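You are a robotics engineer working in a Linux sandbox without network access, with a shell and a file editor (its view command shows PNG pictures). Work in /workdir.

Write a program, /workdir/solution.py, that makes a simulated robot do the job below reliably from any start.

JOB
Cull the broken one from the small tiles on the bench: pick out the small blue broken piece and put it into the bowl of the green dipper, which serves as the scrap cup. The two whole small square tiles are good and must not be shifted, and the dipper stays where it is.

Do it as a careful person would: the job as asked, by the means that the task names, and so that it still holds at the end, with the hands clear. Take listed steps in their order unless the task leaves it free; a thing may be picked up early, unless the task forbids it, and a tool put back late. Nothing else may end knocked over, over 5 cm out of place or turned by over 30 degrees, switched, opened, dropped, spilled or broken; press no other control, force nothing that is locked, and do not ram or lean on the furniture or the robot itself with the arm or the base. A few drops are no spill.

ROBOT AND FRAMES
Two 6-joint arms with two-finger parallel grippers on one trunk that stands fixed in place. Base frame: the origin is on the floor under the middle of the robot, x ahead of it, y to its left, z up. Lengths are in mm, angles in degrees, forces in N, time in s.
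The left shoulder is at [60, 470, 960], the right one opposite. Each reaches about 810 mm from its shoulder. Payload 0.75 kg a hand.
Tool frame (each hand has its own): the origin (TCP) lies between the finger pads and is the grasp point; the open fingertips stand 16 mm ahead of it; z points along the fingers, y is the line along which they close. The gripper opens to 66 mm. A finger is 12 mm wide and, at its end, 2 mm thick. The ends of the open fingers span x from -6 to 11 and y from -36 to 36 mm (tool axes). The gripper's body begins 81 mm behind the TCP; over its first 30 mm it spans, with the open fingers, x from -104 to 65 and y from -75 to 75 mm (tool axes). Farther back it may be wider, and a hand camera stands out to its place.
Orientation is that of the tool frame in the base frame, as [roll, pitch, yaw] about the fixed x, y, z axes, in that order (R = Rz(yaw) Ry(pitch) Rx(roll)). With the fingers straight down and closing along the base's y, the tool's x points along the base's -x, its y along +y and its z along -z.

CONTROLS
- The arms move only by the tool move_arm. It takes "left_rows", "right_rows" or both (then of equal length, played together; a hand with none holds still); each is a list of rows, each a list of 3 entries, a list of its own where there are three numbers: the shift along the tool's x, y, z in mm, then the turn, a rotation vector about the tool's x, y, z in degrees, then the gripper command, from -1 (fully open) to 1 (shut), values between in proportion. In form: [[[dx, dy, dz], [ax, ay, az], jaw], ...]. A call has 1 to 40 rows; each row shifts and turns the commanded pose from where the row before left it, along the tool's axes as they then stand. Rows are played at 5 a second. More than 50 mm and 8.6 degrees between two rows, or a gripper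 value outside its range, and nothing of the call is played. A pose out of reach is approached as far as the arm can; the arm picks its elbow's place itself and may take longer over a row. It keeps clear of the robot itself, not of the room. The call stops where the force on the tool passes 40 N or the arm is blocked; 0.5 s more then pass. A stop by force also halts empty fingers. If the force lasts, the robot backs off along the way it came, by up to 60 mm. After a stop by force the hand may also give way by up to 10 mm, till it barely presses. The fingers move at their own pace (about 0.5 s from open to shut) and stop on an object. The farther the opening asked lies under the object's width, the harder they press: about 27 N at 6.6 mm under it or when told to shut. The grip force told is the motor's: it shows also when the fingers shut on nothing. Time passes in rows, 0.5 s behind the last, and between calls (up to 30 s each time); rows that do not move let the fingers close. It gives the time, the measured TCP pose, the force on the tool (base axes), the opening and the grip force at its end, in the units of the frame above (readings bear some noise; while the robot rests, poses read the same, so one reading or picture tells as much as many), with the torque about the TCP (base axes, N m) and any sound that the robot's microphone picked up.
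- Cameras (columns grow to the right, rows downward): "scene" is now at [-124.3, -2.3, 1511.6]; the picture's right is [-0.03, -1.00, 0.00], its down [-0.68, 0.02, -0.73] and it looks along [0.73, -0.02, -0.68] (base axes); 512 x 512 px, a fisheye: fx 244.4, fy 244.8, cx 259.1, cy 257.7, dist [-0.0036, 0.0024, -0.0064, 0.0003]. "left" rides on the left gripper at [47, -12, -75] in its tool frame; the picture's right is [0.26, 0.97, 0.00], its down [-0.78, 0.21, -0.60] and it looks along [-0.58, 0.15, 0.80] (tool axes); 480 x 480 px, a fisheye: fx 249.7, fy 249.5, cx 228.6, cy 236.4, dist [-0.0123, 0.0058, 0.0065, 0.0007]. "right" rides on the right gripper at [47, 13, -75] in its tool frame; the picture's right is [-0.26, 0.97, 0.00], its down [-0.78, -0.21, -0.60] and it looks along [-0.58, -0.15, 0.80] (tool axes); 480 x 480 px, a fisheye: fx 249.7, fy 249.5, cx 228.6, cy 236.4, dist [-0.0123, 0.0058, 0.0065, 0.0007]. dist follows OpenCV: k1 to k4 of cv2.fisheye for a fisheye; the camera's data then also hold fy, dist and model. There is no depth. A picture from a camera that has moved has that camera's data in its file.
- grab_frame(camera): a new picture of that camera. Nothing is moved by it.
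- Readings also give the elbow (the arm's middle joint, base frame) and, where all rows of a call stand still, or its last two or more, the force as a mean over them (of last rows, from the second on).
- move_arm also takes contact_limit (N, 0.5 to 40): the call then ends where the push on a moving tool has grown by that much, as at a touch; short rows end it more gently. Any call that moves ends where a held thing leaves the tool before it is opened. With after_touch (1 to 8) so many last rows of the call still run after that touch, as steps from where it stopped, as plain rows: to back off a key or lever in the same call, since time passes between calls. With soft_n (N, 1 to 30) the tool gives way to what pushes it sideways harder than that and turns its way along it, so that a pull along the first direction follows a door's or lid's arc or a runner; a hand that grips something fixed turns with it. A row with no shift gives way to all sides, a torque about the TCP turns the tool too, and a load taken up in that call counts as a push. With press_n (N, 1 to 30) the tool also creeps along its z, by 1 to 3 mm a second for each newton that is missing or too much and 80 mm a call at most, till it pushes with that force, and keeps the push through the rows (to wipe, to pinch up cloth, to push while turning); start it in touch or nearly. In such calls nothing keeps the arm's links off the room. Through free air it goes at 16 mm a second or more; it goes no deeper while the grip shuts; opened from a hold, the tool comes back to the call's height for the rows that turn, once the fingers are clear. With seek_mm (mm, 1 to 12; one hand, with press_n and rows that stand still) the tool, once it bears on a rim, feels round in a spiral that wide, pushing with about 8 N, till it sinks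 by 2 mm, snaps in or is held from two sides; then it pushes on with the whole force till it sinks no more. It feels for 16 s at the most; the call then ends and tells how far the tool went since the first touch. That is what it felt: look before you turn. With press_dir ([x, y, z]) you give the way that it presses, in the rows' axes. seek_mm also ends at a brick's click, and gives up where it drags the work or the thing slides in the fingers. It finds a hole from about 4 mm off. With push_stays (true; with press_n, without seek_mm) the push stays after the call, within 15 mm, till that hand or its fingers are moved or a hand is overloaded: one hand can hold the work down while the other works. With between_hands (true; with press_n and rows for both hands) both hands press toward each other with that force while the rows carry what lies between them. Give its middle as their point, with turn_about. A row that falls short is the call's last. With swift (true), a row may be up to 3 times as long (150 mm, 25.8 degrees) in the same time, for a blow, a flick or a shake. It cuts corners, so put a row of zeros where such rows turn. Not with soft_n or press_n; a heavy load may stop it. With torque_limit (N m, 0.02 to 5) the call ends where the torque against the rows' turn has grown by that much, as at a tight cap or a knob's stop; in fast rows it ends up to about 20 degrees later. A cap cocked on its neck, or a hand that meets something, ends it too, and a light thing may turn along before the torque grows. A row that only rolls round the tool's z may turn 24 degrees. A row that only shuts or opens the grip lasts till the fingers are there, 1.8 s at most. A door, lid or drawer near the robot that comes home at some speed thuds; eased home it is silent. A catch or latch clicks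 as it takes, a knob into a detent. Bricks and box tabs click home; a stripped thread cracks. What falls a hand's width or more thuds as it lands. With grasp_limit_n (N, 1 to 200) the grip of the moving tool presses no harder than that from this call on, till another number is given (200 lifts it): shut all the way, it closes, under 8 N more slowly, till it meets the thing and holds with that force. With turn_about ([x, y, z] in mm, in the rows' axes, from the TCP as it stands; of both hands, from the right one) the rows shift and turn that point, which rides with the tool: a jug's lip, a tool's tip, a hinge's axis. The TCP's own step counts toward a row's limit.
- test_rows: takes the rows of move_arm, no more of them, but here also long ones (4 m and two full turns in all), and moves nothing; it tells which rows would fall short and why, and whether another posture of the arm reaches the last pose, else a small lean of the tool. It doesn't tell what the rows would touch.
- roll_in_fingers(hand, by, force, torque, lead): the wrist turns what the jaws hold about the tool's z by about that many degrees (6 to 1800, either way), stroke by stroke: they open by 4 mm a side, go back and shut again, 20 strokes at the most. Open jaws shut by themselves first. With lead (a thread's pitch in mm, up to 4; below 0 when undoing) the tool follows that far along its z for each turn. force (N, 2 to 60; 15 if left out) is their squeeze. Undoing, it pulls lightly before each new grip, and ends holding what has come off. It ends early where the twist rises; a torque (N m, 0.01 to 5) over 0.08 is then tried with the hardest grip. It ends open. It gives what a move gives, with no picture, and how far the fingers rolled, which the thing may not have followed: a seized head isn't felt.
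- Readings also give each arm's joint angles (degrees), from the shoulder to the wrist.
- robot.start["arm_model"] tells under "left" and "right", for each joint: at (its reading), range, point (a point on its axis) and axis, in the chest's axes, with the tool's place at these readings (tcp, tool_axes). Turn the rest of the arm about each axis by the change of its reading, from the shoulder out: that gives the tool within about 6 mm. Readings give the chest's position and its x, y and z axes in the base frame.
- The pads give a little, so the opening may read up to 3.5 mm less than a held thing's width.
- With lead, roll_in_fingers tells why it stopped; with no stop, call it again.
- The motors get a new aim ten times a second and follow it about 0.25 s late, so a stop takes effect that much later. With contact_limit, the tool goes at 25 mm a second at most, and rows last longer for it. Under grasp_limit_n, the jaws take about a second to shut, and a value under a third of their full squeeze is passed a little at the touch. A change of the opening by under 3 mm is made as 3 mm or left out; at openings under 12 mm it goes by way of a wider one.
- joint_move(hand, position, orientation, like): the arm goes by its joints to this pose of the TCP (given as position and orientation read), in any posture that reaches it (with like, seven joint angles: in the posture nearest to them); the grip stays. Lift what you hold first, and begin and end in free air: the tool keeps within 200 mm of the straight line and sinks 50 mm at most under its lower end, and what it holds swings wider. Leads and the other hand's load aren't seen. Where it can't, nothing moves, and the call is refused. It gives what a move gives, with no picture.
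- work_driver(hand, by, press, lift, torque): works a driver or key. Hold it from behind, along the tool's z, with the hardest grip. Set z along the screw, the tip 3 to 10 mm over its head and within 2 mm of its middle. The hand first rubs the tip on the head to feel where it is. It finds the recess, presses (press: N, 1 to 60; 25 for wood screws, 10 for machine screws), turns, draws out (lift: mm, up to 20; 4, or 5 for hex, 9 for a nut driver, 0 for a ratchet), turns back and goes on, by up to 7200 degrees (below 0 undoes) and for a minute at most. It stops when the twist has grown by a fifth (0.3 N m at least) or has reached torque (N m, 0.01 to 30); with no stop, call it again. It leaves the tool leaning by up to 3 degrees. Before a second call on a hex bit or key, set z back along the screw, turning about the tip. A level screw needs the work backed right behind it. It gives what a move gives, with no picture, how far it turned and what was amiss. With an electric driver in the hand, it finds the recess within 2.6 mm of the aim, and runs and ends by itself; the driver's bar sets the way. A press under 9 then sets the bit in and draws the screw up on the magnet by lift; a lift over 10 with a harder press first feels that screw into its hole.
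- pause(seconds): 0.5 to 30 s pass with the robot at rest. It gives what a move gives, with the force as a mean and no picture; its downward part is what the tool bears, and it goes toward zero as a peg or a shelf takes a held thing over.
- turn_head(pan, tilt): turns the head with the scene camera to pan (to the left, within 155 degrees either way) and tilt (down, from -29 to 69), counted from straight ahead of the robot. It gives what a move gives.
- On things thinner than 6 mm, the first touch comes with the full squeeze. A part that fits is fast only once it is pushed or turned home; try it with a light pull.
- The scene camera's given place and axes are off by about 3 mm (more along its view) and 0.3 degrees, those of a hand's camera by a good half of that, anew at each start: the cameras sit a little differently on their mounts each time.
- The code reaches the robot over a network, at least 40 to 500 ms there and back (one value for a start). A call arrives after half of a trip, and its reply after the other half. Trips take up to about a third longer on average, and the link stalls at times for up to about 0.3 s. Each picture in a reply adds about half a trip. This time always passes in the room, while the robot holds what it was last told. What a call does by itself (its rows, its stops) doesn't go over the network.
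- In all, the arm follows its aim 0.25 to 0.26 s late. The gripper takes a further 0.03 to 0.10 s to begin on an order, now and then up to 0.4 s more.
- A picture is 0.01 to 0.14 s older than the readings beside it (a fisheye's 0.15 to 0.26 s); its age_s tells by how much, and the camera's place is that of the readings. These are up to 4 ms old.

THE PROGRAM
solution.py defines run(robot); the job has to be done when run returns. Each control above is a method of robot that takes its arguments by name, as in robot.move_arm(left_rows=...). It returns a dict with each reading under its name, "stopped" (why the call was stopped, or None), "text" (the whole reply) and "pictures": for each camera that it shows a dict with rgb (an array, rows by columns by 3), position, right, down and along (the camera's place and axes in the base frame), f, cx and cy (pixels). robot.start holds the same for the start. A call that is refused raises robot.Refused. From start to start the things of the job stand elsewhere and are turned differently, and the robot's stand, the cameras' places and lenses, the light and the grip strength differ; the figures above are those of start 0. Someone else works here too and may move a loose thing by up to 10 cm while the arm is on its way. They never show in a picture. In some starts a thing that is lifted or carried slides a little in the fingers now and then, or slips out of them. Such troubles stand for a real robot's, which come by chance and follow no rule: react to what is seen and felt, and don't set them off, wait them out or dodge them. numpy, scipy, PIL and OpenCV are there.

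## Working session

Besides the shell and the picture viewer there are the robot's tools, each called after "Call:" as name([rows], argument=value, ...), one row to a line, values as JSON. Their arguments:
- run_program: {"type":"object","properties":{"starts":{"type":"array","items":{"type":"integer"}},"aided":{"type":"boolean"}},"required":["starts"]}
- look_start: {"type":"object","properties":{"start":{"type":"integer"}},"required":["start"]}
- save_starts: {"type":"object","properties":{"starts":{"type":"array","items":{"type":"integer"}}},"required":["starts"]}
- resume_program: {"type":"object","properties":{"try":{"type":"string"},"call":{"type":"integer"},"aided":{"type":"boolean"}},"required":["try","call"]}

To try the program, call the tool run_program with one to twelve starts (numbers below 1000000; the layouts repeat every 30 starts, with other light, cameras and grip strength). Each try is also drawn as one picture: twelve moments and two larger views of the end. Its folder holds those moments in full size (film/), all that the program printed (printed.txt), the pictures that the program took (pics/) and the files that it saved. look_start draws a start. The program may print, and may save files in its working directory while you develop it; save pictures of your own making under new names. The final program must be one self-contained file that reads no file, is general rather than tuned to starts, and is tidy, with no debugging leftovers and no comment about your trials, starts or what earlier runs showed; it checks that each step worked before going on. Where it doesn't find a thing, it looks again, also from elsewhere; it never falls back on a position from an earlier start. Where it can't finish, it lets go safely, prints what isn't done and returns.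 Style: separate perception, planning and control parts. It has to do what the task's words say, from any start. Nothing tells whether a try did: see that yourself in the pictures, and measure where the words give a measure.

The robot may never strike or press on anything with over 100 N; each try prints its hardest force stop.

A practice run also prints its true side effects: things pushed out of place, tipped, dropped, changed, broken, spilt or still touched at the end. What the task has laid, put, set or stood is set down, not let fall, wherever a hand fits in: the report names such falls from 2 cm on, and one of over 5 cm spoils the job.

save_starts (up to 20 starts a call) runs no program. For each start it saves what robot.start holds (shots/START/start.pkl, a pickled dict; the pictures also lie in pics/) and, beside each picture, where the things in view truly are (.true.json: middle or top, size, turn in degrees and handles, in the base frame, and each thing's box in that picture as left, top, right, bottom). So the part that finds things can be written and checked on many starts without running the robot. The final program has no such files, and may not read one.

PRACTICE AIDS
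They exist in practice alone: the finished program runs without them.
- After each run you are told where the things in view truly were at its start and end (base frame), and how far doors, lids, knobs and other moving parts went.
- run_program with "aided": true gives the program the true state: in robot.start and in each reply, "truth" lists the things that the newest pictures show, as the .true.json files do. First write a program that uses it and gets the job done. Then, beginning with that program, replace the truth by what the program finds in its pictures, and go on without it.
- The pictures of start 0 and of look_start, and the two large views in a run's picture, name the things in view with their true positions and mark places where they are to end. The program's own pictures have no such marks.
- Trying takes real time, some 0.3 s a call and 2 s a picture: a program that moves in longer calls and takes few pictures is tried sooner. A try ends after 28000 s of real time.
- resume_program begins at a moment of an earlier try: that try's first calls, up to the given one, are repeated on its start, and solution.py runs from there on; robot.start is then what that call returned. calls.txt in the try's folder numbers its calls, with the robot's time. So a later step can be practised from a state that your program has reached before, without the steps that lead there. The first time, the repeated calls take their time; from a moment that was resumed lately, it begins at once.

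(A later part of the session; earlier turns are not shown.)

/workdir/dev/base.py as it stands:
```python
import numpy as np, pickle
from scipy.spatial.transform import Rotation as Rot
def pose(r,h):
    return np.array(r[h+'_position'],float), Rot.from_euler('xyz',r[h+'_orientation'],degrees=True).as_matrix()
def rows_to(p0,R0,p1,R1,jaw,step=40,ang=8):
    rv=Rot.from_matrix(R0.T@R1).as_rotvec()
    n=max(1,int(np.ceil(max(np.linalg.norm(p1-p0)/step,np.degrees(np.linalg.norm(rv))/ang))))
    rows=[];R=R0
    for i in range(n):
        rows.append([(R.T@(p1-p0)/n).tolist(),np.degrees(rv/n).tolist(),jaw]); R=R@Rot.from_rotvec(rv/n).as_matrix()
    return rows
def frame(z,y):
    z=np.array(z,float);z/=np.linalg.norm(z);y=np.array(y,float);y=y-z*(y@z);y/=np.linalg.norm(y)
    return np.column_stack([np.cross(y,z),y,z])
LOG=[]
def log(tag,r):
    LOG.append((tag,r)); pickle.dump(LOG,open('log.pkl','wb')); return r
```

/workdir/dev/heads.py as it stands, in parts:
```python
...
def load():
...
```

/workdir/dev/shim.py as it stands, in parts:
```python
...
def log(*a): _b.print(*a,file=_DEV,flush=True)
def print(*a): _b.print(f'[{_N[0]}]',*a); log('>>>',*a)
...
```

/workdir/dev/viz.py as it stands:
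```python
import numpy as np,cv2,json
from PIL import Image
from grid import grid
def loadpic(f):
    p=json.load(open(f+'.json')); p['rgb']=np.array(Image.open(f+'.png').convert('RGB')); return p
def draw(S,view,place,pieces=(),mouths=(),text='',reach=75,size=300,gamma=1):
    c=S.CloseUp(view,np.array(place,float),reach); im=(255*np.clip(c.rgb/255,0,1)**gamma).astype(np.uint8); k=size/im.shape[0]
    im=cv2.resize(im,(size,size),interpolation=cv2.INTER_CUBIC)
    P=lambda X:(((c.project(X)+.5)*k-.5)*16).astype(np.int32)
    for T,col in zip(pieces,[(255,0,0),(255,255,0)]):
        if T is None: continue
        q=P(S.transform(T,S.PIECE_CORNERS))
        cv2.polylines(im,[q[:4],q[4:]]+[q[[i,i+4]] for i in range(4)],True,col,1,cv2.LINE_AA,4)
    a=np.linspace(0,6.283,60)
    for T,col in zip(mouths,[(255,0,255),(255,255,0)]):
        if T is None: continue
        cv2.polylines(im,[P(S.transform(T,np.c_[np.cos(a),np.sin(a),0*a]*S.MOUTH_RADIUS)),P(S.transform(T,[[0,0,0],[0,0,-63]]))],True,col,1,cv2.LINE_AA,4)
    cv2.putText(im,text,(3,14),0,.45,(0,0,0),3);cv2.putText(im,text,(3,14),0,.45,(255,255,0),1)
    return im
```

```bash
cd /workdir/dev; head -c 29000 p3_ctrl.py
```

```text
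# ----------------------------------------------------------------------------------
# Control
# ----------------------------------------------------------------------------------

ATTEMPTS = 12
TRIES_WITH_A_GRIP = 3
LEEWAYS = (0, 0, 0.7, 1.4, 2)  # how much more a hand may be off at each try to line it up


class Setback(Exception):
    """A step did not work; the job is taken up again from how things stand."""


def require(condition, complaint):
    if not condition:
        raise Setback(complaint)


def sure(sighting, quality=0.5):
    return sighting is not None and sighting.quality >= quality


class Arm:
    """One arm: remembers what it was told, reads where it got to."""

    def __init__(self, robot, name, surroundings):
        self.robot, self.name = robot, name
        self.kinematics = Kinematics(robot.start["arm_model"][name], robot.start["chest position"], surroundings)
        self._read(robot.start)
        self.mount = np.linalg.inv(self.pose) @ View(robot.start["pictures"][name]).pose
        self.aim = self.pose.copy()
        self.jaw = -1.0
        self.grip = None
        self.held = None  # the piece's pose in the tool frame
        self.tries = 0  # to deliver the piece with this grip
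        self.way_in = None  # while the hand is in among things: the direction it came in by
        self.opening_in = FULL_OPENING  # and the opening that there is room for
        self.wound_up = False  # a joint has run into its end stop

    def _read(self, reply):
        angles = reply[self.name + "_orientation"]
        self.pose = make_pose(Rotation.from_euler("xyz", angles, degrees=True).as_matrix(),
                              reply[self.name + "_position"])
        self.opening = reply[self.name + "_width"]

    def _play(self, rows):
        for first in range(0, len(rows), 40):
            try:
                reply = self.robot.move_arm(**{self.name + "_rows": rows[first:first + 40]})
                self._read(reply)
                trouble = reply["stopped"]
            except self.robot.Refused as refusal:
                trouble = refusal
            if trouble:
                self.aim = self.pose.copy()
                raise Setback(f"the {self.name} arm was stopped: {trouble}")
        # Rows that the arm could not follow are lost.
        if "out of reach" in reply["text"] or distance(self.aim, self.pose) > 40:
            self.aim = self.pose.copy()
        if "at its end" in reply["text"] and not self.wound_up:
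            self.wound_up = True
            raise Setback(f"a joint of the {self.name} arm is at its end")

    def _still(self, count):
        return [[[0, 0, 0], [0, 0, 0], self.jaw]] * count

    def move(self, *goals, pace=30.0):
        """Go through these poses in straight lines, at most pace mm a row, and come to rest."""
        rows = []
        for pose in self.kinematics.path(self.aim, goals, pace):
            step = np.linalg.inv(self.aim) @ pose
            turned = Rotation.from_matrix(step[:3, :3]).as_rotvec(degrees=True)
            rows.append([step[:3, 3].tolist(), turned.tolist(), self.jaw])
            self.aim = pose
        self._play(rows + self._still(1))

    def travel(self, goal, *onward):
        """Go to a pose over whatever is in the way, gently if the piece is held."""
        route = plan_route(self.kinematics, self.aim, goal, self.held)
        require(route is not None, f"the {self.name} arm has no clear way")
        self.move(*route, *onward, pace=35 if self.held is None else 20)

    def creep(self, goal, pace=10.0, tolerance=1.5, tries=4):
        """Go to a nearby pose slowly, allowing for the way the soft joints trail their aim."""
        for _ in range(tries):
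            if distance(self.pose, goal) < tolerance:
                break
            self.move(nudged(self.aim, (goal - self.pose)[:3, 3], turn_between(self.pose, goal)), pace=pace)

    def set_opening(self, opening):
        self.jaw = float(np.clip(1 - 2 * opening / FULL_OPENING, -1, 1))
        self._play(self._still(3))

    def take(self, grip, piece):
        """Shut the fingers on the piece, which stands at this pose."""
        held = np.linalg.inv(self.pose) @ piece
        self.set_opening(0)
        require(-5 < self.opening - grip.width() < 3, f"the {self.name} hand did not get a proper grip")
        self.grip, self.held, self.tries = grip, grip.seated(held), 0

    def holds(self):
        return self.grip is not None and self.opening > self.grip.width() / 2

    def require_hold(self):
        require(self.holds(), f"the piece slipped out of the {self.name} hand")

    def let_go(self):
        self.grip = self.held = None
        self.set_opening(self.opening_in)

    def look(self):
        view = View(self.robot.grab_frame(camera=self.name)["pictures"][self.name], self.opening, self.held)
        self.pose = view.tool = view.pose @ np.linalg.inv(self.mount)
        return view

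    def check_hold(self):
        """Make sure that the piece is still held, and see how far it has slid."""
        self.require_hold()
        view = self.look()
        seen = track_held_piece(view)
        if sure(seen, 0.68):
            self.held = view.held = np.linalg.inv(view.tool) @ seen.pose
        return view

    def back_out(self):
        if self.way_in is not None:
            way, self.way_in, self.opening_in = self.way_in, None, FULL_OPENING
            self.move(nudged(self.aim, -80 * way), pace=15)

    def park(self):
        parking = self.kinematics.parking_pose()
        if distance(self.pose, parking) > 30:
            self.travel(parking)

    def unwind(self):
        """Get back to the arm's usual posture, well above everything."""
        self.move(raised_to(self.aim, 1160), pace=20)
        parking = self.kinematics.parking_pose()
        angles = Rotation.from_matrix(parking[:3, :3]).as_euler("xyz", degrees=True)
        try:
            self._read(self.robot.joint_move(
                hand=self.name, position=parking[:3, 3].tolist(), orientation=angles.tolist(),
                like=list(self.robot.start[self.name + "_joint angles"])))
        except self.robot.Refused as refusal:
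            raise Setback(f"the {self.name} arm could not be unwound: {refusal}") from None
        self.aim, self.wound_up = self.pose.copy(), False

    def withdraw(self):
        """Get clear of everything and out of the head's sight; a held piece stays over the bench."""
        if not self.holds() and (self.grip is not None or self.opening < self.opening_in - 3):
            self.let_go()
        self.back_out()
        if self.wound_up:
            self.unwind()
        if self.holds():
            self.move(raised_to(self.aim, TRAVEL_Z + 50), pace=20)
        else:
            self.park()


class Job:
    """The steps of the job, each of which checks its own result."""

    def __init__(self, robot):
        self.robot = robot
        self.surroundings = Surroundings()
        self.arms = [Arm(robot, name, self.surroundings) for name in ("right", "left")]
        self.bowl = None
        self.lifted = False  # the piece has been off the tiles
        self.takings = {}  # for each arm, the face grips with which it reaches into the bowl

    def other(self, arm):
        return self.arms[arm is self.arms[0]]

    def holder(self):
        return next((arm for arm in self.arms if arm.holds()), None)

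    def movable_arms(self):
        """The arms that may move about: while one holds the piece over the bench, only that one."""
        return self.arms if self.holder() is None else [self.holder()]

    def withdraw(self):
        for arm in sorted(self.arms, key=Arm.holds):
            arm.withdraw()

    def overviews(self):
        """Pictures of the bench: from the head first, then from the hands."""
        for pan, tilt in ((0, 45), (-25, 55), (25, 35)):
            self.robot.turn_head(pan=pan, tilt=tilt)
            yield View(self.robot.grab_frame(camera="scene")["pictures"]["scene"])
        for arm in self.movable_arms():
            self.other(arm).park()
            for viewpoint in plan_overviews(arm.kinematics):
                arm.travel(viewpoint)
                yield arm.look()

    def search(self, spot, name):
        """The first place that is spotted in the overviews."""
        place = next((place for place in map(spot, self.overviews()) if place is not None), None)
        require(place is not None, f"the {name} is not seen")
        return place

    def survey_bowl(self):
        """Measure the bowl from two sides with a hand's camera; tells whether the piece is in it."""
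        upright = make_pose(position=self.search(spot_bowl, "dipper"))
        known = self.bowl if self.bowl is not None and distance(self.bowl, upright) < 30 else upright
        self.surroundings.place_dipper(known)
        _, viewpoints, arm = cheapest((*plan_bowl_views(arm.kinematics, known), arm)
                                      for arm in self.movable_arms())
        self.other(arm).park()
        views = []
        for viewpoint in viewpoints:
            arm.travel(viewpoint)
            views.append(arm.look())
        seen = find_bowl(views, upright, 25, 22)
        require(sure(seen), "the bowl's mouth cannot be made out")
        self.bowl = seen.pose
        self.surroundings.place_dipper(self.bowl)
        return self.lifted and self.holder() is None and any(piece_in_bowl(view, self.bowl) for view in views)

    def track_bowl(self, view, quality):
        """Follow the bowl's place as this hand sees it; its tilt stays as surveyed."""
        seen = find_bowl([view], self.bowl, 12, 2.5)
        require(sure(seen, quality) and distance(seen.pose, self.bowl) < 40, "the bowl is no longer where it was")
        self.bowl = make_pose(self.bowl[:3, :3], seen.pose[:3, 3])

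    def view_piece(self, arm, place):
        """The pose of the piece that was spotted at a place, from near by."""
        self.other(arm).park()
        for look in range(3):
            arm.travel(plan_viewpoint(arm.kinematics, place, look)[1])
            view = arm.look()
            seen = find_resting_piece(view, place)
            if sure(seen, 0.7 - 0.05 * look) and np.linalg.norm((seen.pose[:3, 3] - place)[:2]) < 45:
                return seen.pose
            place = spot_piece(view)
            require(place is not None, "the piece is no longer where it was spotted")
        raise Setback("the piece could not be made out from near by")

    def close_in(self, arm, piece, grip, gaps, track, tolerance):
        """Bring the open fingers round the piece step by step, looking after each step, and shut them."""
        def goal(gap):
            tool = piece @ grip.pose
            # Turning the wrist shifts the reading errors, so small turns are left out.
            if np.degrees(np.linalg.norm(turn_between(tool, arm.pose))) < (5 if grip.by_faces else 3):
                tool[:3, :3] = arm.pose[:3, :3]
            return backed_off(tool, gap)

        arm.set_opening(grip.opening())
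        for gap in gaps:
            for leeway in LEEWAYS:
                arm.way_in, arm.opening_in = goal(gap)[:3, 2], grip.opening()
                arm.creep(goal(gap))
                seen = track(arm.look(), piece)
                require(sure(seen) and distance(seen.pose, piece) < 30, "the piece is no longer where it was")
                piece = seen.pose
                miss = transform(np.linalg.inv(goal(gap)), arm.pose[:3, 3])
                log('      gap', gap, 'miss', miss.round(1))  # DEV
                if (np.abs(miss) < np.add(tolerance, (gap / 12, gap / 12, gap / 4)) + leeway).all():
                    break
            else:
                raise Setback(f"the {arm.name} hand could not be lined up with the piece")
        arm.take(grip, piece)

    def picking(self, arm, piece):
        """The cost of this arm's lifting the piece, with what follows from it, the grip and the arm."""
        cost, grip = plan_pick(arm.kinematics, piece)
        lowering_arm = arm if grip.by_faces else self.other(arm)
        return cost + (0 if self.takings[lowering_arm] else DETOUR_COST), grip, arm

    def pick(self):
        """Find the piece and lift it with the arm that suits best."""
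        self.withdraw()
        place = self.search(spot_piece, "piece")
        viewer = min(self.arms, key=lambda arm: plan_viewpoint(arm.kinematics, place)[0])
        piece = self.view_piece(viewer, place)
        _, grip, arm = cheapest(self.picking(arm, piece) for arm in self.arms)
        if arm is not viewer:
            piece = self.view_piece(arm, piece[:3, 3])
            _, grip = plan_pick(arm.kinematics, piece)
        tool = piece @ grip.pose
        require(arm.kinematics.posture(tool)[0] > 0, "the piece is out of reach")
        require(min(arm.kinematics.room(tool)) > -2 * BODY_ROOM, "there is no room for the hand at the piece")
        require(not lies_in_bowl(piece, self.bowl), "the piece seems to be in the bowl already")
        if np.degrees(np.linalg.norm(turn_between(tool, arm.pose))) > 45:
            arm.travel(backed_off(tool, 80))
        self.close_in(arm, piece, grip, (45, 22, 0), track_resting_piece, (3.5, 3.5, 2.5))
        arm.way_in, self.lifted = -UP, True
        arm.move(nudged(arm.aim, (-10, 0, 75)), pace=25)
        arm.way_in = None
        arm.require_hold()

    def lay_down(self, arm):
        """Leave the held piece on a clear spot of the bench."""
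        picker = next((each for each in self.arms if self.takings.get(self.other(each))), arm)
        tool = plan_laying_down(arm.kinematics, picker.kinematics, arm.held, arm.grip)
        arm.travel(nudged(tool, UP * 40))
        arm.way_in, arm.opening_in = tool[:3, 2], arm.grip.opening()
        arm.creep(tool, tries=2)
        arm.let_go()
        arm.withdraw()

    def hand_over(self, giver):
        taker = self.other(giver)
        giving, grip = plan_handover(giver.kinematics, taker.kinematics, giver.held, self.takings[taker])
        giver.travel(nudged(giving, UP * 15))
        giver.creep(giving, tolerance=6)
        giver.check_hold()
        piece = giver.pose @ giver.held
        above = piece[:3, 2] * np.sign(piece[2, 2])
        viewpoint = nudged(backed_off(piece @ grip.pose, 85), above * 40)
        taker.travel(backed_off(viewpoint, 60), viewpoint)
        taker.way_in = viewpoint[:3, 2]
        seen = track_piece(taker.look(), piece, 15, 5)
        require(sure(seen), "the taking hand does not see the piece")
        self.close_in(taker, seen.pose, grip, (60, 30, 0),
                      lambda view, piece: track_piece(view, piece, 5, 3), (3.5, 3, 3.5))
        taker.way_in, giver.way_in, giver.opening_in = None, giver.pose[:3, 2], FULL_OPENING
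        giver.let_go()
        giver.withdraw()

    def lowering(self, arm, *earlier):
        plan = plan_lowering(arm.kinematics, self.bowl, arm.held, arm.grip.width(), *earlier)
        require(plan is not None, "there is no way into the bowl")
        log('      plan', round(plan.depth, 1), round(plan.parameters[3], 1), np.round(arm.kinematics.posture(plan.tool)), np.round(arm.kinematics.room(plan.tool)))  # DEV
        return plan

    def set_in_bowl(self, arm, plan):
        arm.travel(plan.short_of(95))
        self.track_bowl(arm.check_hold(), 0.25)
        plan = self.lowering(arm, plan)
        arm.way_in, arm.opening_in = plan.way, arm.grip.width() + RELEASE_PLAY
        arm.move(plan.short_of(85), pace=20)
        for gap in (70, 45, 20):
            for leeway in LEEWAYS:
                arm.creep(plan.short_of(gap), tries=3)
                self.track_bowl(arm.check_hold(), 0.3)
                plan = self.lowering(arm, plan, arm.pose[:3, :3])
                miss = arm.pose[:3, 3] - plan.short_of(gap)[:3, 3]
                log('      gap', gap, 'miss', (miss @ arm.pose[:3, :3]).round(1))  # DEV
                if np.linalg.norm(np.cross(miss, plan.way)) < 3.5 + leeway:
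                    break
            else:
                raise Setback("the piece could not be lined up with the bowl")
        arm.creep(plan.tool, tries=3)
        find_bowl([arm.look()], self.bowl, 12, 2.5)  # DEV
        arm.let_go()
        arm.back_out()
        arm.set_opening(FULL_OPENING)
        view = arm.look()
        self.track_bowl(view, 0.3)
        require(piece_in_bowl(view, self.bowl), "the piece is not seen in the bowl")

    def deliver(self):
        """Get the held piece into the bowl, or else lay it down for a better grip."""
        arm = self.holder()
        arm.check_hold()
        arm.tries += 1
        if arm.tries <= TRIES_WITH_A_GRIP:
            if not arm.grip.by_faces and self.takings[self.other(arm)] and leaves_room_for_taker(arm.held):
                self.hand_over(arm)
                arm = self.other(arm)
            plan = arm.grip.by_faces and plan_lowering(arm.kinematics, self.bowl, arm.held, arm.grip.width())
            if plan and plan.depth > 0 and plan.room > 3:
                self.set_in_bowl(arm, plan)
                return
        self.lay_down(arm)
        raise Setback("the piece had to be laid down, to be taken another way")

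    def attempt(self):
        """Do what is left of the job."""
        self.withdraw()
        if self.surroundings.tiles is None:
            self.surroundings.place_tiles(self.search(spot_tiles, "stack of tiles"))
        if not self.survey_bowl():
            self.takings = dict(zip(self.arms, plan_takings([arm.kinematics for arm in self.arms], self.bowl)))
            require(any(self.takings.values()), "neither arm reaches into the bowl")
            if self.holder() is None:
                self.pick()
            self.deliver()

    def clear_hands(self):
        """Leave the piece on the bench if it is still held, and park both arms."""
        self.withdraw()
        if self.holder() is not None:
            self.lay_down(self.holder())


def succeeds(step, tries):
    for _ in range(tries):
        try:
            step()
            return True
        except Setback as setback:
            print(f"Setback: {setback}.")
    return False


def run(robot):
    job = Job(robot)
    done = succeeds(job.attempt, ATTEMPTS)
    if not succeeds(job.clear_hands, 3):
        print("Not done: the hands could not be brought clear.")
    next(job.overviews())  # DEV
    print("The broken piece lies in the dipper's bowl." if done
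          else "Not done: the broken piece is not in the dipper's bowl.")
```

```bash
cd /workdir/dev; cat shim.py; cat t28.py; cat fric.py; cat t40.py; cat replay.py; ls ../runs | tail -30
```

```text
# ---- development shim ----
import pickle as _pk, traceback as _tb
from PIL import Image as _Im
_DEV=open('dev.txt','w')
import builtins as _b
def log(*a): _b.print(*a,file=_DEV,flush=True)
def print(*a): _b.print(f'[{_N[0]}]',*a); log('>>>',*a)
_LOG=[]; _IMS=[]; _N=[0]; _FITS=[]
def _draw(view,place,pieces=(),mouths=(),text='',reach=75,size=300):
    c=CloseUp(view,np.array(place,float),reach); im=(255*np.clip(c.rgb/255,0,1)**.85).astype(np.uint8); k=size/im.shape[0]
    im=cv2.resize(im,(size,size),interpolation=cv2.INTER_CUBIC)
    P=lambda X:(((c.project(X)+.5)*k-.5)*16).astype(np.int32)
    for T,col in zip(pieces,[(255,0,0),(255,255,0)]):
        if T is None: continue
        q=P(transform(T,PIECE_CORNERS))
        cv2.polylines(im,[q[:4],q[4:]]+[q[[i,i+4]] for i in range(4)],True,col,1,cv2.LINE_AA,4)
    a=np.linspace(0,6.283,60)
    for T,col in zip(mouths,[(255,0,255),(255,255,0)]):
        if T is None: continue
        cv2.polylines(im,[P(transform(T,np.c_[np.cos(a),np.sin(a),0*a]*MOUTH_RADIUS)),P(transform(T,[[0,0,0],[0,0,-63]]))],True,col,1,cv2.LINE_AA,4)
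    cv2.putText(im,text,(3,14),0,.45,(0,0,0),3);cv2.putText(im,text,(3,14),0,.45,(255,255,0),1)
    return im
def _wrap(name,kind):
    f=globals()[name]
    def g(view,*a):
        if name=='track_held_piece': g0=view.held; guess=view.tool@g0
        else: g0=guess=a[0]
        r=f(view,*a); a=a[1:]
        if name=='find_bowl':
            for v in view[:-1]:
                _FITS.append((name,v.tag,g0,a,r and r.pose,-1)); _IMS.append(_draw(v,guess[:3,3],mouths=[r and r.pose],text=v.tag,reach=70))
            view=view[-1]
            if r: log('        tilt %.0f to %.0f'%(np.degrees(np.arccos(r.pose[2,2])),np.degrees(np.arctan2(r.pose[1,2],r.pose[0,2]))))
        pl=guess if guess.ndim==1 else guess[:3,3]
        T=None if r is None else r.pose; q=-1 if r is None else r.quality
        _FITS.append((name,view.tag,g0,a,T,q))
        log(f'   [{view.tag}] {name} q={q:.2f}',None if T is None else (T[:3,3].round(1),(T[:3,3]-pl).round(1)),'' if T is None or guess.ndim==1 else np.degrees(turn_between(guess,T)).round(1))
        _IMS.append(_draw(view,pl if T is None else T[:3,3],**{kind:[T]},text=f'{view.tag} {name[:10]} {q:.2f}',reach=55 if kind=='pieces' else 70))
        return r
    globals()[name]=g
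_wrap('find_resting_piece','pieces');_wrap('track_resting_piece','pieces');_wrap('track_held_piece','pieces');_wrap('track_piece','pieces');_wrap('find_bowl','mouths')
_vi=View.__init__
def _vinit(s,p,*a,**k): _vi(s,p,*a,**k); s.tag=p.get('tag','?')
View.__init__=_vinit
class _Spy:
    def __init__(s,r): s._r=r; s.start=r.start; s.Refused=r.Refused
    def __getattr__(s,n):
        f=getattr(s._r,n)
        def g(**k):
            r=f(**k); _N[0]+=1
            for c,p in r.get('pictures',{}).items(): p['tag']=f'{_N[0]}{c[0]}'
            _LOG.append((n,k,r))
            for t in r.get('truth',[]) if n=='grab_frame' else []:
                if t['name'] in('green dipper','broken tile piece'): log('        TRUE',t['name'][:6],t['centre'],t.get('yaw'),t.get('tilt'))
            if n=='move_arm':
                for h in('left','right'):
                    if h+'_rows' in k: log(f' {_N[0]} t={r["clock"]} {h} n={len(k[h+"_rows"])}',r[h+'_position'],'F',r[h+'_force'],'w',r[h+'_width'],r[h+'_finger_force'],'q',np.round(r[h+'_joint angles']).astype(int)[[0,1,3,4,5,6]],r['stopped'] or '',[l for l in r['text'].split('\n') if 'reach' in l or 'clear' in l] or '',{a:b for a,b in r.items() if 'sound' in a or 'heard' in a} or '')
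            return r
        return g
_run=run
def run(robot):
    try: _run(_Spy(robot))
    except Exception: print(_tb.format_exc()); raise
    finally:
        _pk.dump((robot.start,_LOG,_FITS),open('log.pkl','wb'))
        if _IMS:
            ims=_IMS+[np.zeros_like(_IMS[0])]*(-len(_IMS)%6)
            _Im.fromarray(np.vstack([np.hstack(ims[i:i+6]) for i in range(0,len(ims),6)])).save('fits.png')

def _wrap2(name):
    f=globals()[name]
    def g(view,*a):
        r=f(view,*a); log(f'   [{view.tag}] {name}',None if r is None else r.round()); return r
    globals()[name]=g
_wrap2('spot_tiles');_wrap2('spot_piece');_wrap2('spot_bowl')
from replay import *
import glob
LG=[]; S.log=lambda *a:LG.append(a[-1])
for run in sorted(glob.glob('../runs/009*')+glob.glob('../runs/01*')):
    V,F=views(run); B=[f for f in F if f[0]=='find_bowl' and f[4] is not None]; LG.clear()
    for f in B[:2]+B[-1:]: S.piece_in_bowl(V[f[1]](),f[4])
    print(run[8:],*LG,end=' | ')
from replay import *
from scipy.spatial.transform import Rotation as R
np.set_printoptions(precision=2)
class Chain:
    def __init__(s,st,h):
        m=st['arm_model'][h]; s.m=m; s.C=S.make_pose(np.array(st['chest axes']).T,st['chest position'])
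        s.at=np.array(m['at'],float); s.P=np.array(m['point'],float); s.A=S.unit(m['axis']); s.T=S.make_pose(np.array(m['tool_axes'],float).T,m['tcp'])
    def fk(s,q):
        T=s.C.copy(); J=[]
        for a,p,d in zip(s.A,s.P,np.radians(q-s.at)):
            J.append((T[:3,:3]@a,S.transform(T,p))); r=S.turn(a*d); T=T@S.make_pose(r,p-r@p)
        T=T@s.T
        return T,np.array([np.r_[np.cross(a,T[:3,3]-p),a] for a,p in J]).T*np.pi/180
    def delta(s,q,A,B):
        "joint change that takes pose A (at q) to pose B"
        T0,_=s.fk(q); G=S.nudged(T0,(B-A)[:3,3],S.turn_between(A,B)); x=q.copy(); I=[0,1,3,4,5,6]
        for _ in range(5):
            T,J=s.fk(x); x[I]+=np.linalg.solve(J[:,I],np.r_[(G-T)[:3,3],S.turn_between(T,G)])
        return (x-q)[I]
def series(run,h):
    st,L,F=pickle.load(open(f'../runs/{run}/log.pkl','rb')); ch=Chain(st,h); aim=S.make_pose(*pose(st,h)[::-1]); q0=np.array(st[h+'_joint angles']); out=[]
    for i,(n,k,r) in enumerate(L):
        if n=='move_arm' and h+'_rows' in k:
            for d,a,j in k[h+'_rows']: aim=aim@S.make_pose(S.turn(np.radians(a)),d)
            P=S.make_pose(*pose(r,h)[::-1]); q=np.array(r[h+'_joint angles'])
            out.append((i+1,(q-q0)[[0,1,3,4,5,6]],ch.delta(q,P,aim),(aim-P)[:3,3],np.array(r[h+'_force']),q)); q0=q
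    return out,ch,st
if __name__=='__main__':
    out,ch,st=series(sys.argv[1],sys.argv[2]); print(st['arm_model'][sys.argv[2]]); print(ch.fk(ch.at)[0][:3,3],st[sys.argv[2]+'_position'])
    for i,dq,e,d,F,q in out[:40]: print(i,'dq',str(dq.round(1)).ljust(40),'aim-q',str(e).ljust(40),d.round(1),F)
from fric import *
import glob,os
D=[]
for ri,run in enumerate(sorted(os.path.basename(r) for r in glob.glob('../runs/013*')+glob.glob('../runs/010*'))):
    if run[-2:] in('61','87','63','60'): continue
    for h in('left','right'):
        out,ch,st=series(run,h); rows=[]
        for i,dq,e,d,F,q in out:
            T,J=ch.fk(q); reach=np.linalg.norm((T[:3,3]-100*T[:3,2]-ch.P[1])[:2])
            if np.abs(dq).max()<12 and reach>480 and np.abs(e).max()<4: rows.append(np.r_[ri,h=='left',reach,dq,e])
        rows=np.array(rows); D.append(rows); s=''
        for j in range(6):
            up=rows[rows[:,3+j]>.25,9+j]; dn=rows[rows[:,3+j]<-.25,9+j]
            f=lambda a:'%5.2f~%.2f'%(np.median(a),np.std(a)) if len(a) else '    -     '
            s+=f' |{f(dn)} {f(up)}'
        print(run[-2:],h[0],'%.0f'%rows[:,2].mean(),s)
pickle.dump(np.vstack(D),open('fric.pkl','wb'))
import S,pickle,numpy as np,sys,time
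from base import pose
from viz import draw,grid
np.set_printoptions(suppress=True,precision=1,linewidth=200)
def views(run):
    st,L,F=pickle.load(open(f'{run}/log.pkl','rb')); last=st; V={}
    M={h:np.linalg.inv(S.make_pose(*pose(st,h)[::-1]))@S.View(st['pictures'][h]).pose for h in('left','right')}
    def mk(p,c,w):
        v=S.View(p,w); v.tool=v.pose@np.linalg.inv(M[c]); return v
    for i,(n,k,r) in enumerate(L):
        if n=='grab_frame':
            for c,p in r['pictures'].items():
                if c=='scene': V[p['tag']]=lambda p=p:S.View(p)
                else: V[p['tag']]=lambda p=p,c=c,w=last[c+'_width']:mk(p,c,w)
        elif 'left_position' in r: last=r
    return V,F
009_start30
009_start31
009_start35
009_start53
009_start56
009_start57
010_start60
010_start61
010_start62
010_start63
010_start64
010_start65
010_start66
010_start67
010_start68
010_start69
010_start70
010_start87
013_start71
013_start72
013_start73
013_start74
013_start75
013_start76
013_start77
013_start78
013_start79
013_start80
013_start81
013_start82
```

```bash
cd /workdir/dev; cat ../runs/013_start73/dev.txt | head -120; cat t8.py
```

```text
 1 t=2.9 right n=10 [281.8, -265.1, 1137.4] F [9.3, 9.9, 6.7] w 66.0 0.0 q [ 43  -9  85   0 104  42]   
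 2 t=6.2 left n=12 [282.6, 268.3, 1138.7] F [10.1, -9.8, 8.8] w 66.0 0.1 q [ 42  -9  85   0 105  42]   
      peak 0.201
   [4s] spot_tiles [ 502. -184.  882.]
      green 0.511
   [6s] spot_bowl [531.  30. 920.]
 7 t=15.6 right n=19 [430.6, 46.2, 1026.3] F [-11.1, -18.9, -4.1] w 66.0 0.0 q [56 32 58 -8 51 13]   
 9 t=19.4 right n=11 [536.6, -57.6, 1008.8] F [6.9, 6.8, -3.5] w 66.0 0.1 q [ 39  32  62   6  49 -10]   
        tilt 19 to -129
   [10r] find_bowl q=0.92 (array([526.5,  29.1, 919.2]), array([-4.4, -1.3, -0.8])) [ 15.1 -12.3   0. ]
 11 t=31.8 right n=18 [284.0, -267.9, 1136.7] F [9.2, 10.1, 7.0] w 66.0 0.1 q [ 42  -9  86   0 104  42]   
      peak 0.199
   [13s] spot_piece [ 504. -180.  891.]
 14 t=39.3 right n=21 [484.6, -190.5, 980.6] F [2.0, 1.1, 5.3] w 66.0 0.0 q [ 33  20  79   0  65 -57]   
   [15r] find_resting_piece q=0.85 (array([ 500.3, -179.5,  886.4]), array([-3.7,  0.5, -4.6])) 
 16 t=43.1 right n=3 [484.1, -190.2, 979.0] F [-0.7, -0.6, 4.8] w 60.0 0.1 q [ 33  20  79   0  65 -58]   
 17 t=45.5 right n=7 [502.6, -185.9, 945.4] F [-17.7, -12.3, -4.6] w 60.0 0.0 q [ 34  35  60  -4  83 -61]   
 18 t=47.0 right n=3 [502.0, -183.2, 946.8] F [-7.9, -6.6, -2.1] w 60.0 0.1 q [ 35  35  60  -4  83 -61]   
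   [19r] track_resting_piece q=0.85 (array([ 499.2, -179.8,  888.4]), array([-1.2, -0.3,  2. ])) [ 0.8 -2.  -0. ]
      gap 45 miss [-2.4 -2.1  2. ]
 20 t=50.4 right n=5 [500.6, -184.0, 927.6] F [4.9, 4.8, 4.8] w 60.0 0.0 q [ 35  35  63  -4  80 -61]   
 21 t=52.0 right n=3 [500.1, -185.4, 925.5] F [-18.1, -12.1, -3.8] w 60.0 0.0 q [ 35  35  63  -4  80 -61]   
 22 t=53.5 right n=3 [502.0, -185.8, 924.9] F [-11.6, -6.9, -0.3] w 60.0 0.1 q [ 34  36  63  -4  80 -61]   
 23 t=55.0 right n=3 [502.6, -185.7, 926.1] F [-18.0, -12.0, -3.6] w 60.0 0.1 q [ 34  36  63  -4  80 -61]   
   [24r] track_resting_piece q=0.76 (array([ 499.1, -179.3,  888.7]), array([-0.1,  0.5,  0.4])) [-0.4 -0.1  0.2]
      gap 22 miss [-0.6 -1.5  0.4]
 25 t=58.3 right n=5 [505.0, -184.2, 909.6] F [1.9, 0.8, 5.8] w 60.0 0.0 q [ 34  36  64  -4  77 -60]   
 26 t=59.9 right n=3 [502.4, -185.8, 900.9] F [4.6, 4.3, 5.3] w 60.0 0.0 q [ 34  36  66  -5  76 -60]   
 27 t=61.4 right n=3 [502.2, -186.7, 901.5] F [-12.1, -6.9, -1.9] w 60.0 0.0 q [ 34  36  66  -5  76 -60]   
 28 t=62.9 right n=3 [502.8, -186.0, 904.7] F [-15.4, -10.2, -2.3] w 60.0 0.1 q [ 34  36  65  -5  76 -60]   
   [29r] track_resting_piece q=0.83 (array([ 499.5, -173. ,  883.8]), array([ 0.4,  6.3, -4.9])) [-1.6 -4.  -0.9]
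      gap 0 miss [ 6.3 -1.  -4. ]
 30 t=66.2 right n=3 [504.6, -183.4, 902.6] F [11.2, 5.9, 10.8] w 60.4 0.9 q [ 36  34  70 -10  70 -56]   
 31 t=67.8 right n=3 [505.5, -181.1, 903.1] F [10.5, 2.9, 12.3] w 60.2 0.7 q [ 36  34  70 -10  70 -56]   
 32 t=69.3 right n=3 [505.1, -180.9, 903.1] F [9.6, -0.1, 12.0] w 59.7 0.0 q [ 36  34  71 -10  69 -56]   
 33 t=70.9 right n=3 [504.8, -180.8, 903.0] F [1.7, -7.3, 10.0] w 59.3 0.0 q [ 37  34  71 -10  69 -55]   
   [34r] track_resting_piece q=0.95 (array([ 502.1, -174. ,  887.8]), array([ 2.6, -1. ,  4. ])) [2.1 4.1 0.1]
      gap 0 miss [-1.3  1.   0.3]
 35 t=73.8 right n=3 [499.1, -173.6, 901.7] F [-3.7, -6.3, 7.3] w 44.4 32.6 q [ 37  34  71  -9  69 -55]   
 36 t=75.9 right n=6 [480.5, -171.4, 945.2] F [0.9, -1.3, -8.5] w 44.4 32.9 q [ 39  32  66  -8  80 -55]   
   [37r] track_held_piece q=0.84 (array([ 479.4, -165.3,  928.1]), array([ 1.5, -0.3, -2.5])) [ 3.3  1.7 -0.9]
 38 t=90.8 right n=24 [540.8, -77.9, 932.2] F [-1.9, -1.4, 3.7] w 42.3 31.8 q [40 49 39 -3 76  6]   
 39 t=93.4 right n=8 [539.7, -77.4, 890.0] F [-0.5, -0.6, 4.2] w 42.3 31.8 q [40 49 47 -3 68  7]   
 40 t=95.1 right n=3 [539.4, -77.7, 887.7] F [5.8, 3.9, 4.0] w 60.4 0.1 q [40 49 47 -3 68  7]   
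 41 t=97.8 right n=9 [518.8, -88.3, 939.3] F [0.1, 1.1, -6.9] w 60.4 0.1 q [41 44 47 -3 76  7]   
 42 t=102.8 right n=20 [282.0, -267.8, 1136.9] F [9.6, 9.4, 6.2] w 60.4 0.1 q [ 42  -9  86   0 104  42]   
>>> Setback: the piece had to be laid down, to be taken another way.
 43 t=105.0 right n=3 [281.9, -267.9, 1136.9] F [0.1, -1.0, -0.4] w 66.0 0.1 q [ 42  -9  86   0 104  42]   
      green 0.511
   [45s] spot_bowl [531.  30. 920.]
 46 t=112.0 right n=19 [424.4, 47.6, 1025.0] F [-12.4, -19.1, -5.4] w 66.0 0.0 q [57 31 60 -9 49 14]   
 48 t=115.8 right n=11 [531.5, -59.5, 1011.3] F [-3.8, -1.4, -7.6] w 66.0 0.1 q [ 40  30  64   6  48 -10]   
        tilt 19 to -129
   [49r] find_bowl q=1.00 (array([526.5,  29.6, 919.3]), array([-4.1, -0.7, -0.7])) [ 15.1 -12.3   0. ]
      blue 0
      blue 0
 50 t=126.0 right n=18 [283.0, -265.8, 1135.8] F [9.8, 9.6, 8.1] w 66.0 0.0 q [ 42  -9  86   0 104  42]   
      peak 0.186
   [52s] spot_piece [526. -66. 891.]
 53 t=133.5 right n=21 [508.7, -80.2, 968.3] F [13.0, 12.6, 5.1] w 66.0 0.1 q [ 41  42  44   0  79 -50]   
   [54r] find_resting_piece q=0.81 (array([549.5, -70.2, 851.9]), array([ 23.5,  -4.2, -39.1])) 
 55 t=140.5 right n=21 [504.6, -98.1, 940.6] F [2.3, 0.1, 6.9] w 66.0 0.0 q [ 42  28  79 -10  44  20]   
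 56 t=142.2 right n=3 [504.4, -97.8, 939.8] F [1.9, 0.5, 6.0] w 60.0 0.1 q [ 42  28  79 -10  43  20]   
 57 t=144.6 right n=7 [516.0, -91.6, 899.8] F [-13.4, -11.1, 1.7] w 60.0 0.0 q [ 42  33  78 -10  40  20]   
 58 t=146.1 right n=3 [519.6, -90.6, 903.4] F [-11.9, -11.6, 1.4] w 60.0 0.1 q [ 42  33  77 -11  40  21]   
   [59r] track_resting_piece q=1.00 (array([549.2, -69.2, 855.1]), array([-0.3,  0.9,  3.2])) [-5.4  4.7 -0.8]
      gap 45 miss [ 8.7 -3.2  3.9]
 60 t=148.9 right n=4 [527.5, -88.0, 911.8] F [-15.9, -13.9, -1.7] w 60.0 0.1 q [ 42  38  64 -10  55  19]   
 61 t=150.4 right n=3 [523.7, -83.5, 911.2] F [-15.8, -14.8, -1.6] w 60.0 0.1 q [ 43  39  64 -10  56  19]   
   [62r] track_resting_piece q=0.98 (array([549. , -70.5, 855.4]), array([-0.2, -1.3,  0.3])) [-0.1  0.4  0.1]
      gap 45 miss [-1.3  2.1  0. ]
 63 t=153.8 right n=5 [529.8, -79.4, 887.4] F [-16.4, -13.7, 0.9] w 60.0 0.1 q [ 42  42  62 -10  54  19]   
 64 t=155.3 right n=3 [533.8, -81.6, 890.0] F [-11.5, -11.1, 0.2] w 60.0 0.1 q [ 42  42  62 -10  54  19]   
   [65r] track_resting_piece q=1.00 (array([549. , -69.8, 855.8]), array([-0. ,  0.7,  0.5])) [-0.1  0.   0. ]
      gap 22 miss [-1.6 -0.5  0.6]
 66 t=158.4 right n=5 [539.1, -77.2, 873.1] F [-16.0, -13.2, 2.6] w 59.8 0.0 q [ 42  44  61 -10  53  19]   
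 67 t=160.0 right n=3 [539.7, -76.9, 872.4] F [-16.9, -12.3, 2.5] w 59.8 0.0 q [ 42  44  61 -10  52  19]   
 68 t=161.5 right n=3 [540.6, -76.5, 871.9] F [-12.8, -9.2, 4.1] w 59.7 0.0 q [ 42  45  60 -10  53  19]   
 69 t=163.1 right n=3 [540.9, -76.7, 871.4] F [-15.9, -12.1, 3.4] w 59.7 0.0 q [ 42  45  60 -10  53  18]   
   [70r] track_resting_piece q=1.00 (array([548.3, -69.7, 856.5]), array([-0.7,  0.2,  0.7])) [0.3 0.1 0.3]
      gap 0 miss [-1.7  1.   0.4]
 71 t=165.9 right n=3 [542.4, -78.6, 869.2] F [-11.1, -6.8, 4.3] w 42.3 33.0 q [ 42  45  60 -10  53  18]   
 72 t=168.0 right n=6 [533.8, -85.6, 908.9] F [1.1, 0.9, -8.6] w 42.3 33.5 q [ 42  43  56 -10  62  18]   
   [73r] track_held_piece q=1.00 (array([539.8, -78.2, 896.3]), array([-0.4,  0.4,  2.1])) [ 0.7 -0.4 -0.1]
 74 t=174.8 right n=23 [503.0, -63.7, 1019.2] F [-13.4, -5.7, -1.0] w 42.3 32.8 q [ 28  32  70  59  60 -84]   
 75 t=176.8 right n=5 [504.8, -64.2, 1006.4] F [0.6, 1.3, 4.2] w 42.3 33.3 q [ 28  33  71  61  59 -86]   
   [76r] track_held_piece q=0.98 (array([ 500.4,  -48.8, 1001.5]), array([-0.1, -0.5, -0.3])) [0.1 0.4 0.2]
 77 t=182.8 left n=19 [479.6, 17.9, 1093.2] F [-15.4, 13.6, -5.1] w 66.0 0.1 q [38 24 68 44 47 27]   
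   [78l] track_piece q=0.76 (array([504.7, -59.5, 994.3]), array([  4.3, -10.6,  -7.2])) [ 1.3  1.7 -2.8]
 79 t=185.7 left n=3 [479.8, 17.4, 1093.7] F [-6.3, 4.7, -1.2] w 52.0 0.1 q [38 24 68 44 47 27]   
 80 t=188.6 left n=10 [492.8, 5.8, 1046.6] F [3.8, -1.3, 7.3] w 52.0 0.2 q [38 28 70 50 42 20]   
 81 t=190.1 left n=3 [491.9, 7.1, 1038.3] F [3.0, -1.7, 6.0] w 52.0 0.2 q [38 28 71 50 41 19]   
   [82l] track_piece q=0.88 (array([502.1, -58.8, 994.9]), array([-2.6,  0.7,  0.6])) [ 1.1 -0.2 -0.7]
      gap 60 miss [-2.1  2.5  1. ]
 83 t=194.0 left n=6 [495.5, -17.2, 1018.5] F [-15.6, 14.3, -1.5] w 52.0 0.1 q [40 33 66 48 40 22]   
 84 t=195.6 left n=3 [496.5, -18.3, 1021.4] F [-14.7, 12.7, -2.1] w 52.0 0.1 q [40 33 66 48 40 22]   
 85 t=197.1 left n=3 [495.6, -18.5, 1023.0] F [-11.4, 7.7, -1.3] w 52.0 0.1 q [40 33 66 48 40 22]   
   [86l] track_piece q=0.90 (array([501.6, -58.9, 994.7]), array([-0.4, -0.2, -0.2])) [-0.2  0.4  0.2]
      gap 30 miss [0.7 0.7 0.7]
 87 t=200.7 left n=6 [504.0, -40.1, 1008.9] F [-17.3, 16.4, -1.8] w 52.0 0.1 q [41 38 59 47 40 24]   
 88 t=202.2 left n=3 [502.8, -42.3, 1009.2] F [-0.5, 2.1, 2.9] w 52.0 0.1 q [41 38 59 47 40 24]   
 89 t=203.7 left n=3 [503.2, -42.5, 1008.4] F [-10.5, 9.9, -1.3] w 52.0 0.1 q [41 39 59 46 40 24]   
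 90 t=205.3 left n=3 [500.9, -42.8, 1006.4] F [-1.3, 1.7, 3.4] w 52.0 0.1 q [41 39 59 46 40 24]   
   [91l] track_piece q=0.80 (array([501.2, -58.7, 994.4]), array([-0.4,  0.2, -0.3])) [0.2 0.3 0.3]
      gap 0 miss [1.3 0.9 0.4]
 92 t=208.5 left n=3 [501.2, -42.7, 1005.1] F [-4.2, 3.9, 1.4] w 17.2 33.1 q [41 39 59 47 40 24]   
 93 t=210.3 right n=3 [506.1, -65.7, 1000.3] F [1.7, 1.0, 1.9] w 66.0 0.1 q [ 28  33  71  61  59 -86]   
 94 t=213.0 right n=9 [508.9, -130.8, 1029.0] F [19.2, 8.5, -1.3] w 66.0 0.2 q [ 21  27  76  60  67 -87]   
 95 t=218.6 right n=23 [281.4, -268.0, 1134.2] F [2.7, -0.4, -6.9] w 66.0 0.0 q [ 42  -9  86   0 104  42]   
 96 t=225.7 left n=23 [496.9, 36.8, 986.9] F [18.7, -19.5, 3.3] w 17.2 33.3 q [ 48  43  42 -11  76   1]   
   [97l] track_held_piece q=0.97 (array([498.7,  36.9, 966.5]), array([-2.7, -0.1, -0.4])) [ 0.6 -0.5 -0.6]
        tilt 21 to -129
   [97l] find_bowl q=0.62 (array([527. ,  30. , 921.3]), array([0.5, 0.4, 2. ])) [ 1.7 -1.   0.1]
      plan 19.9 9.9 [25. 14. 64. -4.] [23. 35.]
 98 t=229.1 left n=3 [502.2, 36.9, 988.3] F [7.5, -7.2, 0.7] w 17.2 33.2 q [ 48  42  42 -13  74   3]   
 99 t=230.6 left n=3 [504.5, 32.0, 985.3] F [16.1, -15.7, 2.7] w 17.2 32.9 q [ 49  42  43 -14  72   4]   
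 100 t=232.1 left n=3 [503.6, 32.8, 983.2] F [12.9, -16.0, 0.9] w 17.2 33.2 q [ 49  42  43 -14  72   4]   
 101 t=233.7 left n=3 [503.4, 32.1, 986.9] F [20.7, -24.7, 4.6] w 17.2 32.7 q [ 49  42  43 -13  72   3]   
   [102l] track_held_piece q=0.95 (array([506.3,  32.3, 967.2]), array([-0.2, -0.1,  0.1])) [-0.  -0.  -0.2]
        tilt 22 to -127
import S,pickle,numpy as np,json,glob,time,sys
np.set_printoptions(suppress=True,precision=0,linewidth=200)
st=pickle.load(open('../shots/0/start.pkl','rb'))
SUR=S.Surroundings()
K={h:S.Kinematics(st['arm_model'][h],st['chest position'],SUR) for h in('left','right')}
po=lambda h,T:np.array(K[h].posture(T)).round()
def bowl(s):
    th={t['name']:t for f in glob.glob(f'../shots/{s}/pics/*.true.json') for t in json.load(open(f))['things']}
    d=th['green dipper'];yaw=np.radians(d['yaw']);t=np.radians(d['tilt']);h=np.array([np.cos(yaw),np.sin(yaw),0]); n=h*np.sin(t)+[0,0,np.cos(t)]
    C=np.array(d['centre'])-49.5*(h*np.cos(t)-[0,0,np.sin(t)])+33*n; B=S.make_pose(S.axes_from(n,S.AHEAD),C)
    O=np.array(th['small diamond tile']['centre']); SUR.place_tiles(O); SUR.place_dipper(B); return B,O
if __name__=='__main__':
  for s in range(30):
    B,O=bowl(s); C=B[:3,3]; n=B[:3,2]; side=S.unit(np.cross(S.UP,n)); hd=S.unit(n*(1,1,0))
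    print(s,C[:2]-O[:2],'%.0f'%np.degrees(np.arctan2(n[1],n[0])),end=' '); t0=time.time()
    for h,cs in(('left',-1),('left',1)):
        H=np.linalg.inv(S.face_grip(cs).pose);l=S.plan_lowering(K[h],B,H,18)
        if l is None: print('| none',end=' '); continue
        T=l.tool; P=T@H
        print('| c%4.0f d%3.0f r%3.0f lean %2.0f roll %4.0f view %2.0f along %3.0f'%(l.cost,l.depth,l.parameters[3],np.degrees(np.arccos(-T[2,2])),po(h,T)[3],np.degrees(S.angle_between(S.transform(T,S.CAMERA)-C,n)),(P[:3,3]-C)@hd),np.array(K[h].room(T)),end=' ')
    c,ts=S.plan_bowl_views(K['left'],S.make_pose(position=C)); print('V %.0f'%c,po('left',ts[0])[3],'t%.1f'%(time.time()-t0))
```

```bash
cd /workdir/dev; cat > t41.py <<'E'
from replay import *
import glob,json,os
def truth(s):
    return {t['name']:t for f in glob.glob(f'../shots/{s%30}/pics/*.true.json') for t in json.load(open(f))['things']}
if __name__=='__main__':
  print(truth(0).keys())
  for s in range(30):
    th=truth(s); p=th['broken tile piece']; o=th['small diamond tile']
    print(s,np.array(p['centre'])-o['centre'],p['yaw'],o['yaw'],o['centre'],p.get('size'))
  for run in sorted(glob.glob('../runs/01*')):
    st,L,F=pickle.load(open(run+'/log.pkl','rb')); s=int(run.split('start')[1])
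    f=[f for f in F if f[0]=='track_resting_piece' and f[4] is not None]
    if f: T=f[0][4]; print(run[8:],np.degrees(np.arctan2(T[1,0],T[0,0])).round(1),T[2,2].round(2),truth(s)['broken tile piece']['yaw'])
E
python3 t41.py; cat t35.py
```

```text
dict_keys(['broken tile piece', 'green dipper', 'small diamond tile', 'small flower tile', 'stirring stick', 'ladle'])
0 [ 3. -3. 17.] -90.0 -90.0 [500.0, -130.0, 874.0] [65.0, 46.0, 18.0]
1 [ 3. -3. 17.] -90.0 -90.0 [500.0, -130.0, 874.0] [65.0, 46.0, 18.0]
2 [ 3. -2. 17.] -90.0 -90.0 [550.0, -130.0, 874.0] [65.0, 46.0, 18.0]
3 [ 3. -3. 17.] -90.0 -90.0 [550.0, -130.0, 874.0] [65.0, 46.0, 18.0]
4 [ 3. -3. 17.] -90.0 -90.0 [450.0, -130.0, 874.0] [65.0, 46.0, 18.0]
5 [ 3. -3. 17.] -90.0 -90.0 [500.0, -130.0, 874.0] [65.0, 46.0, 18.0]
6 [ 3. -3. 17.] -90.0 -90.0 [450.0, -130.0, 874.0] [65.0, 46.0, 18.0]
7 [ 3. -2. 17.] -90.0 -90.0 [450.0, -180.0, 874.0] [65.0, 46.0, 18.0]
8 [ 3. -3. 17.] -90.0 -90.0 [450.0, -180.0, 874.0] [65.0, 46.0, 18.0]
9 [ 3. -2. 17.] -90.0 -90.0 [500.0, -130.0, 874.0] [65.0, 46.0, 18.0]
10 [ 3. -2. 17.] -90.0 -90.0 [500.0, -130.0, 874.0] [65.0, 46.0, 18.0]
11 [ 3. -3. 17.] -90.0 -90.0 [450.0, -180.0, 874.0] [65.0, 46.0, 18.0]
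12 [ 3. -3. 17.] -90.0 -90.0 [500.0, -130.0, 874.0] [65.0, 46.0, 18.0]
13 [ 3. -3. 17.] -90.0 -90.0 [500.0, -180.0, 874.0] [65.0, 46.0, 18.0]
14 [ 3. -2. 17.] -90.0 -90.0 [500.0, -180.0, 874.0] [65.0, 46.0, 18.0]
15 [ 3. -2. 17.] -90.0 -90.0 [500.0, -180.0, 874.0] [65.0, 46.0, 18.0]
16 [ 3. -3. 17.] -90.0 -90.0 [500.0, -130.0, 874.0] [65.0, 46.0, 18.0]
17 [ 3. -3. 17.] -90.0 -90.0 [500.0, -130.0, 874.0] [65.0, 46.0, 18.0]
18 [ 3. -2. 17.] -90.0 -90.0 [500.0, -130.0, 874.0] [65.0, 46.0, 18.0]
19 [ 3. -3. 17.] -90.0 -90.0 [450.0, -130.0, 874.0] [65.0, 46.0, 18.0]
20 [ 3. -3. 17.] -90.0 -90.0 [500.0, -130.0, 874.0] [65.0, 46.0, 18.0]
21 [ 3. -2. 17.] -90.0 -90.0 [450.0, -180.0, 874.0] [65.0, 46.0, 18.0]
22 [ 3. -2. 17.] -90.0 -90.0 [500.0, -130.0, 874.0] [65.0, 46.0, 18.0]
23 [ 3. -2. 17.] -90.0 -90.0 [550.0, -130.0, 874.0] [65.0, 46.0, 18.0]
24 [ 3. -2. 17.] -90.0 -90.0 [500.0, -130.0, 874.0] [65.0, 46.0, 18.0]
25 [ 3. -2. 17.] -90.0 -90.0 [550.0, -130.0, 874.0] [65.0, 46.0, 18.0]
26 [ 3. -2. 17.] -90.0 -90.0 [500.0, -130.0, 874.0] [65.0, 46.0, 18.0]
27 [ 3. -3. 17.] -90.0 -90.0 [500.0, -180.0, 874.0] [65.0, 46.0, 18.0]
28 [ 3. -3. 17.] -90.0 -90.0 [550.0, -130.0, 874.0] [65.0, 46.0, 18.0]
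29 [ 3. -2. 17.] -90.0 -90.0 [450.0, -130.0, 874.0] [65.0, 46.0, 18.0]
010_start62 -86.5 1.0 -90.0
010_start63 -89.4 0.99 -90.0
010_start64 -85.3 1.0 -90.0
010_start65 -89.5 1.0 -90.0
010_start66 -87.0 1.0 -90.0
010_start67 -83.5 1.0 -90.0
010_start68 -83.7 0.84 -90.0
010_start69 -81.9 1.0 -90.0
010_start70 -86.4 1.0 -90.0
010_start87 -85.0 1.0 -90.0
013_start71 -87.9 1.0 -90.0
013_start72 -86.4 1.0 -90.0
013_start73 -84.3 1.0 -90.0
013_start74 -92.8 1.0 -90.0
013_start75 -88.6 1.0 -90.0
013_start76 -88.8 1.0 -90.0
013_start77 -87.1 1.0 -90.0
013_start78 -84.7 1.0 -90.0
013_start79 -90.1 1.0 -90.0
013_start80 -80.2 1.0 -90.0
013_start81 -85.7 0.99 -90.0
013_start82 -86.0 1.0 -90.0
from replay import *
import glob
S.log=lambda *a:None
import heads
for run in sorted(glob.glob('../runs/009*')+glob.glob('../runs/01*')):
    st,L,F=pickle.load(open(run+'/log.pkl','rb')); s=int(run.split('start')[1]); t=heads.truth(s)
    SUR=S.Surroundings(); SUR.place_tiles(t['tiles']); SUR.place_dipper(S.make_pose(S.axes_from(t['n'],S.AHEAD),t['mouth']))
    K={h:S.Kinematics(st['arm_model'][h],st['chest position'],SUR) for h in('left','right')}; m=[]
    for i,(n,k,r) in enumerate(L):
        if n=='move_arm':
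            for h in K:
                if h+'_rows' in k: m.append((*K[h].room(S.make_pose(*pose(r,h)[::-1])),i+1))
    m=np.array(m); print(run[8:],m[m[:,0].argmin()],m[m[:,1].argmin()])
```

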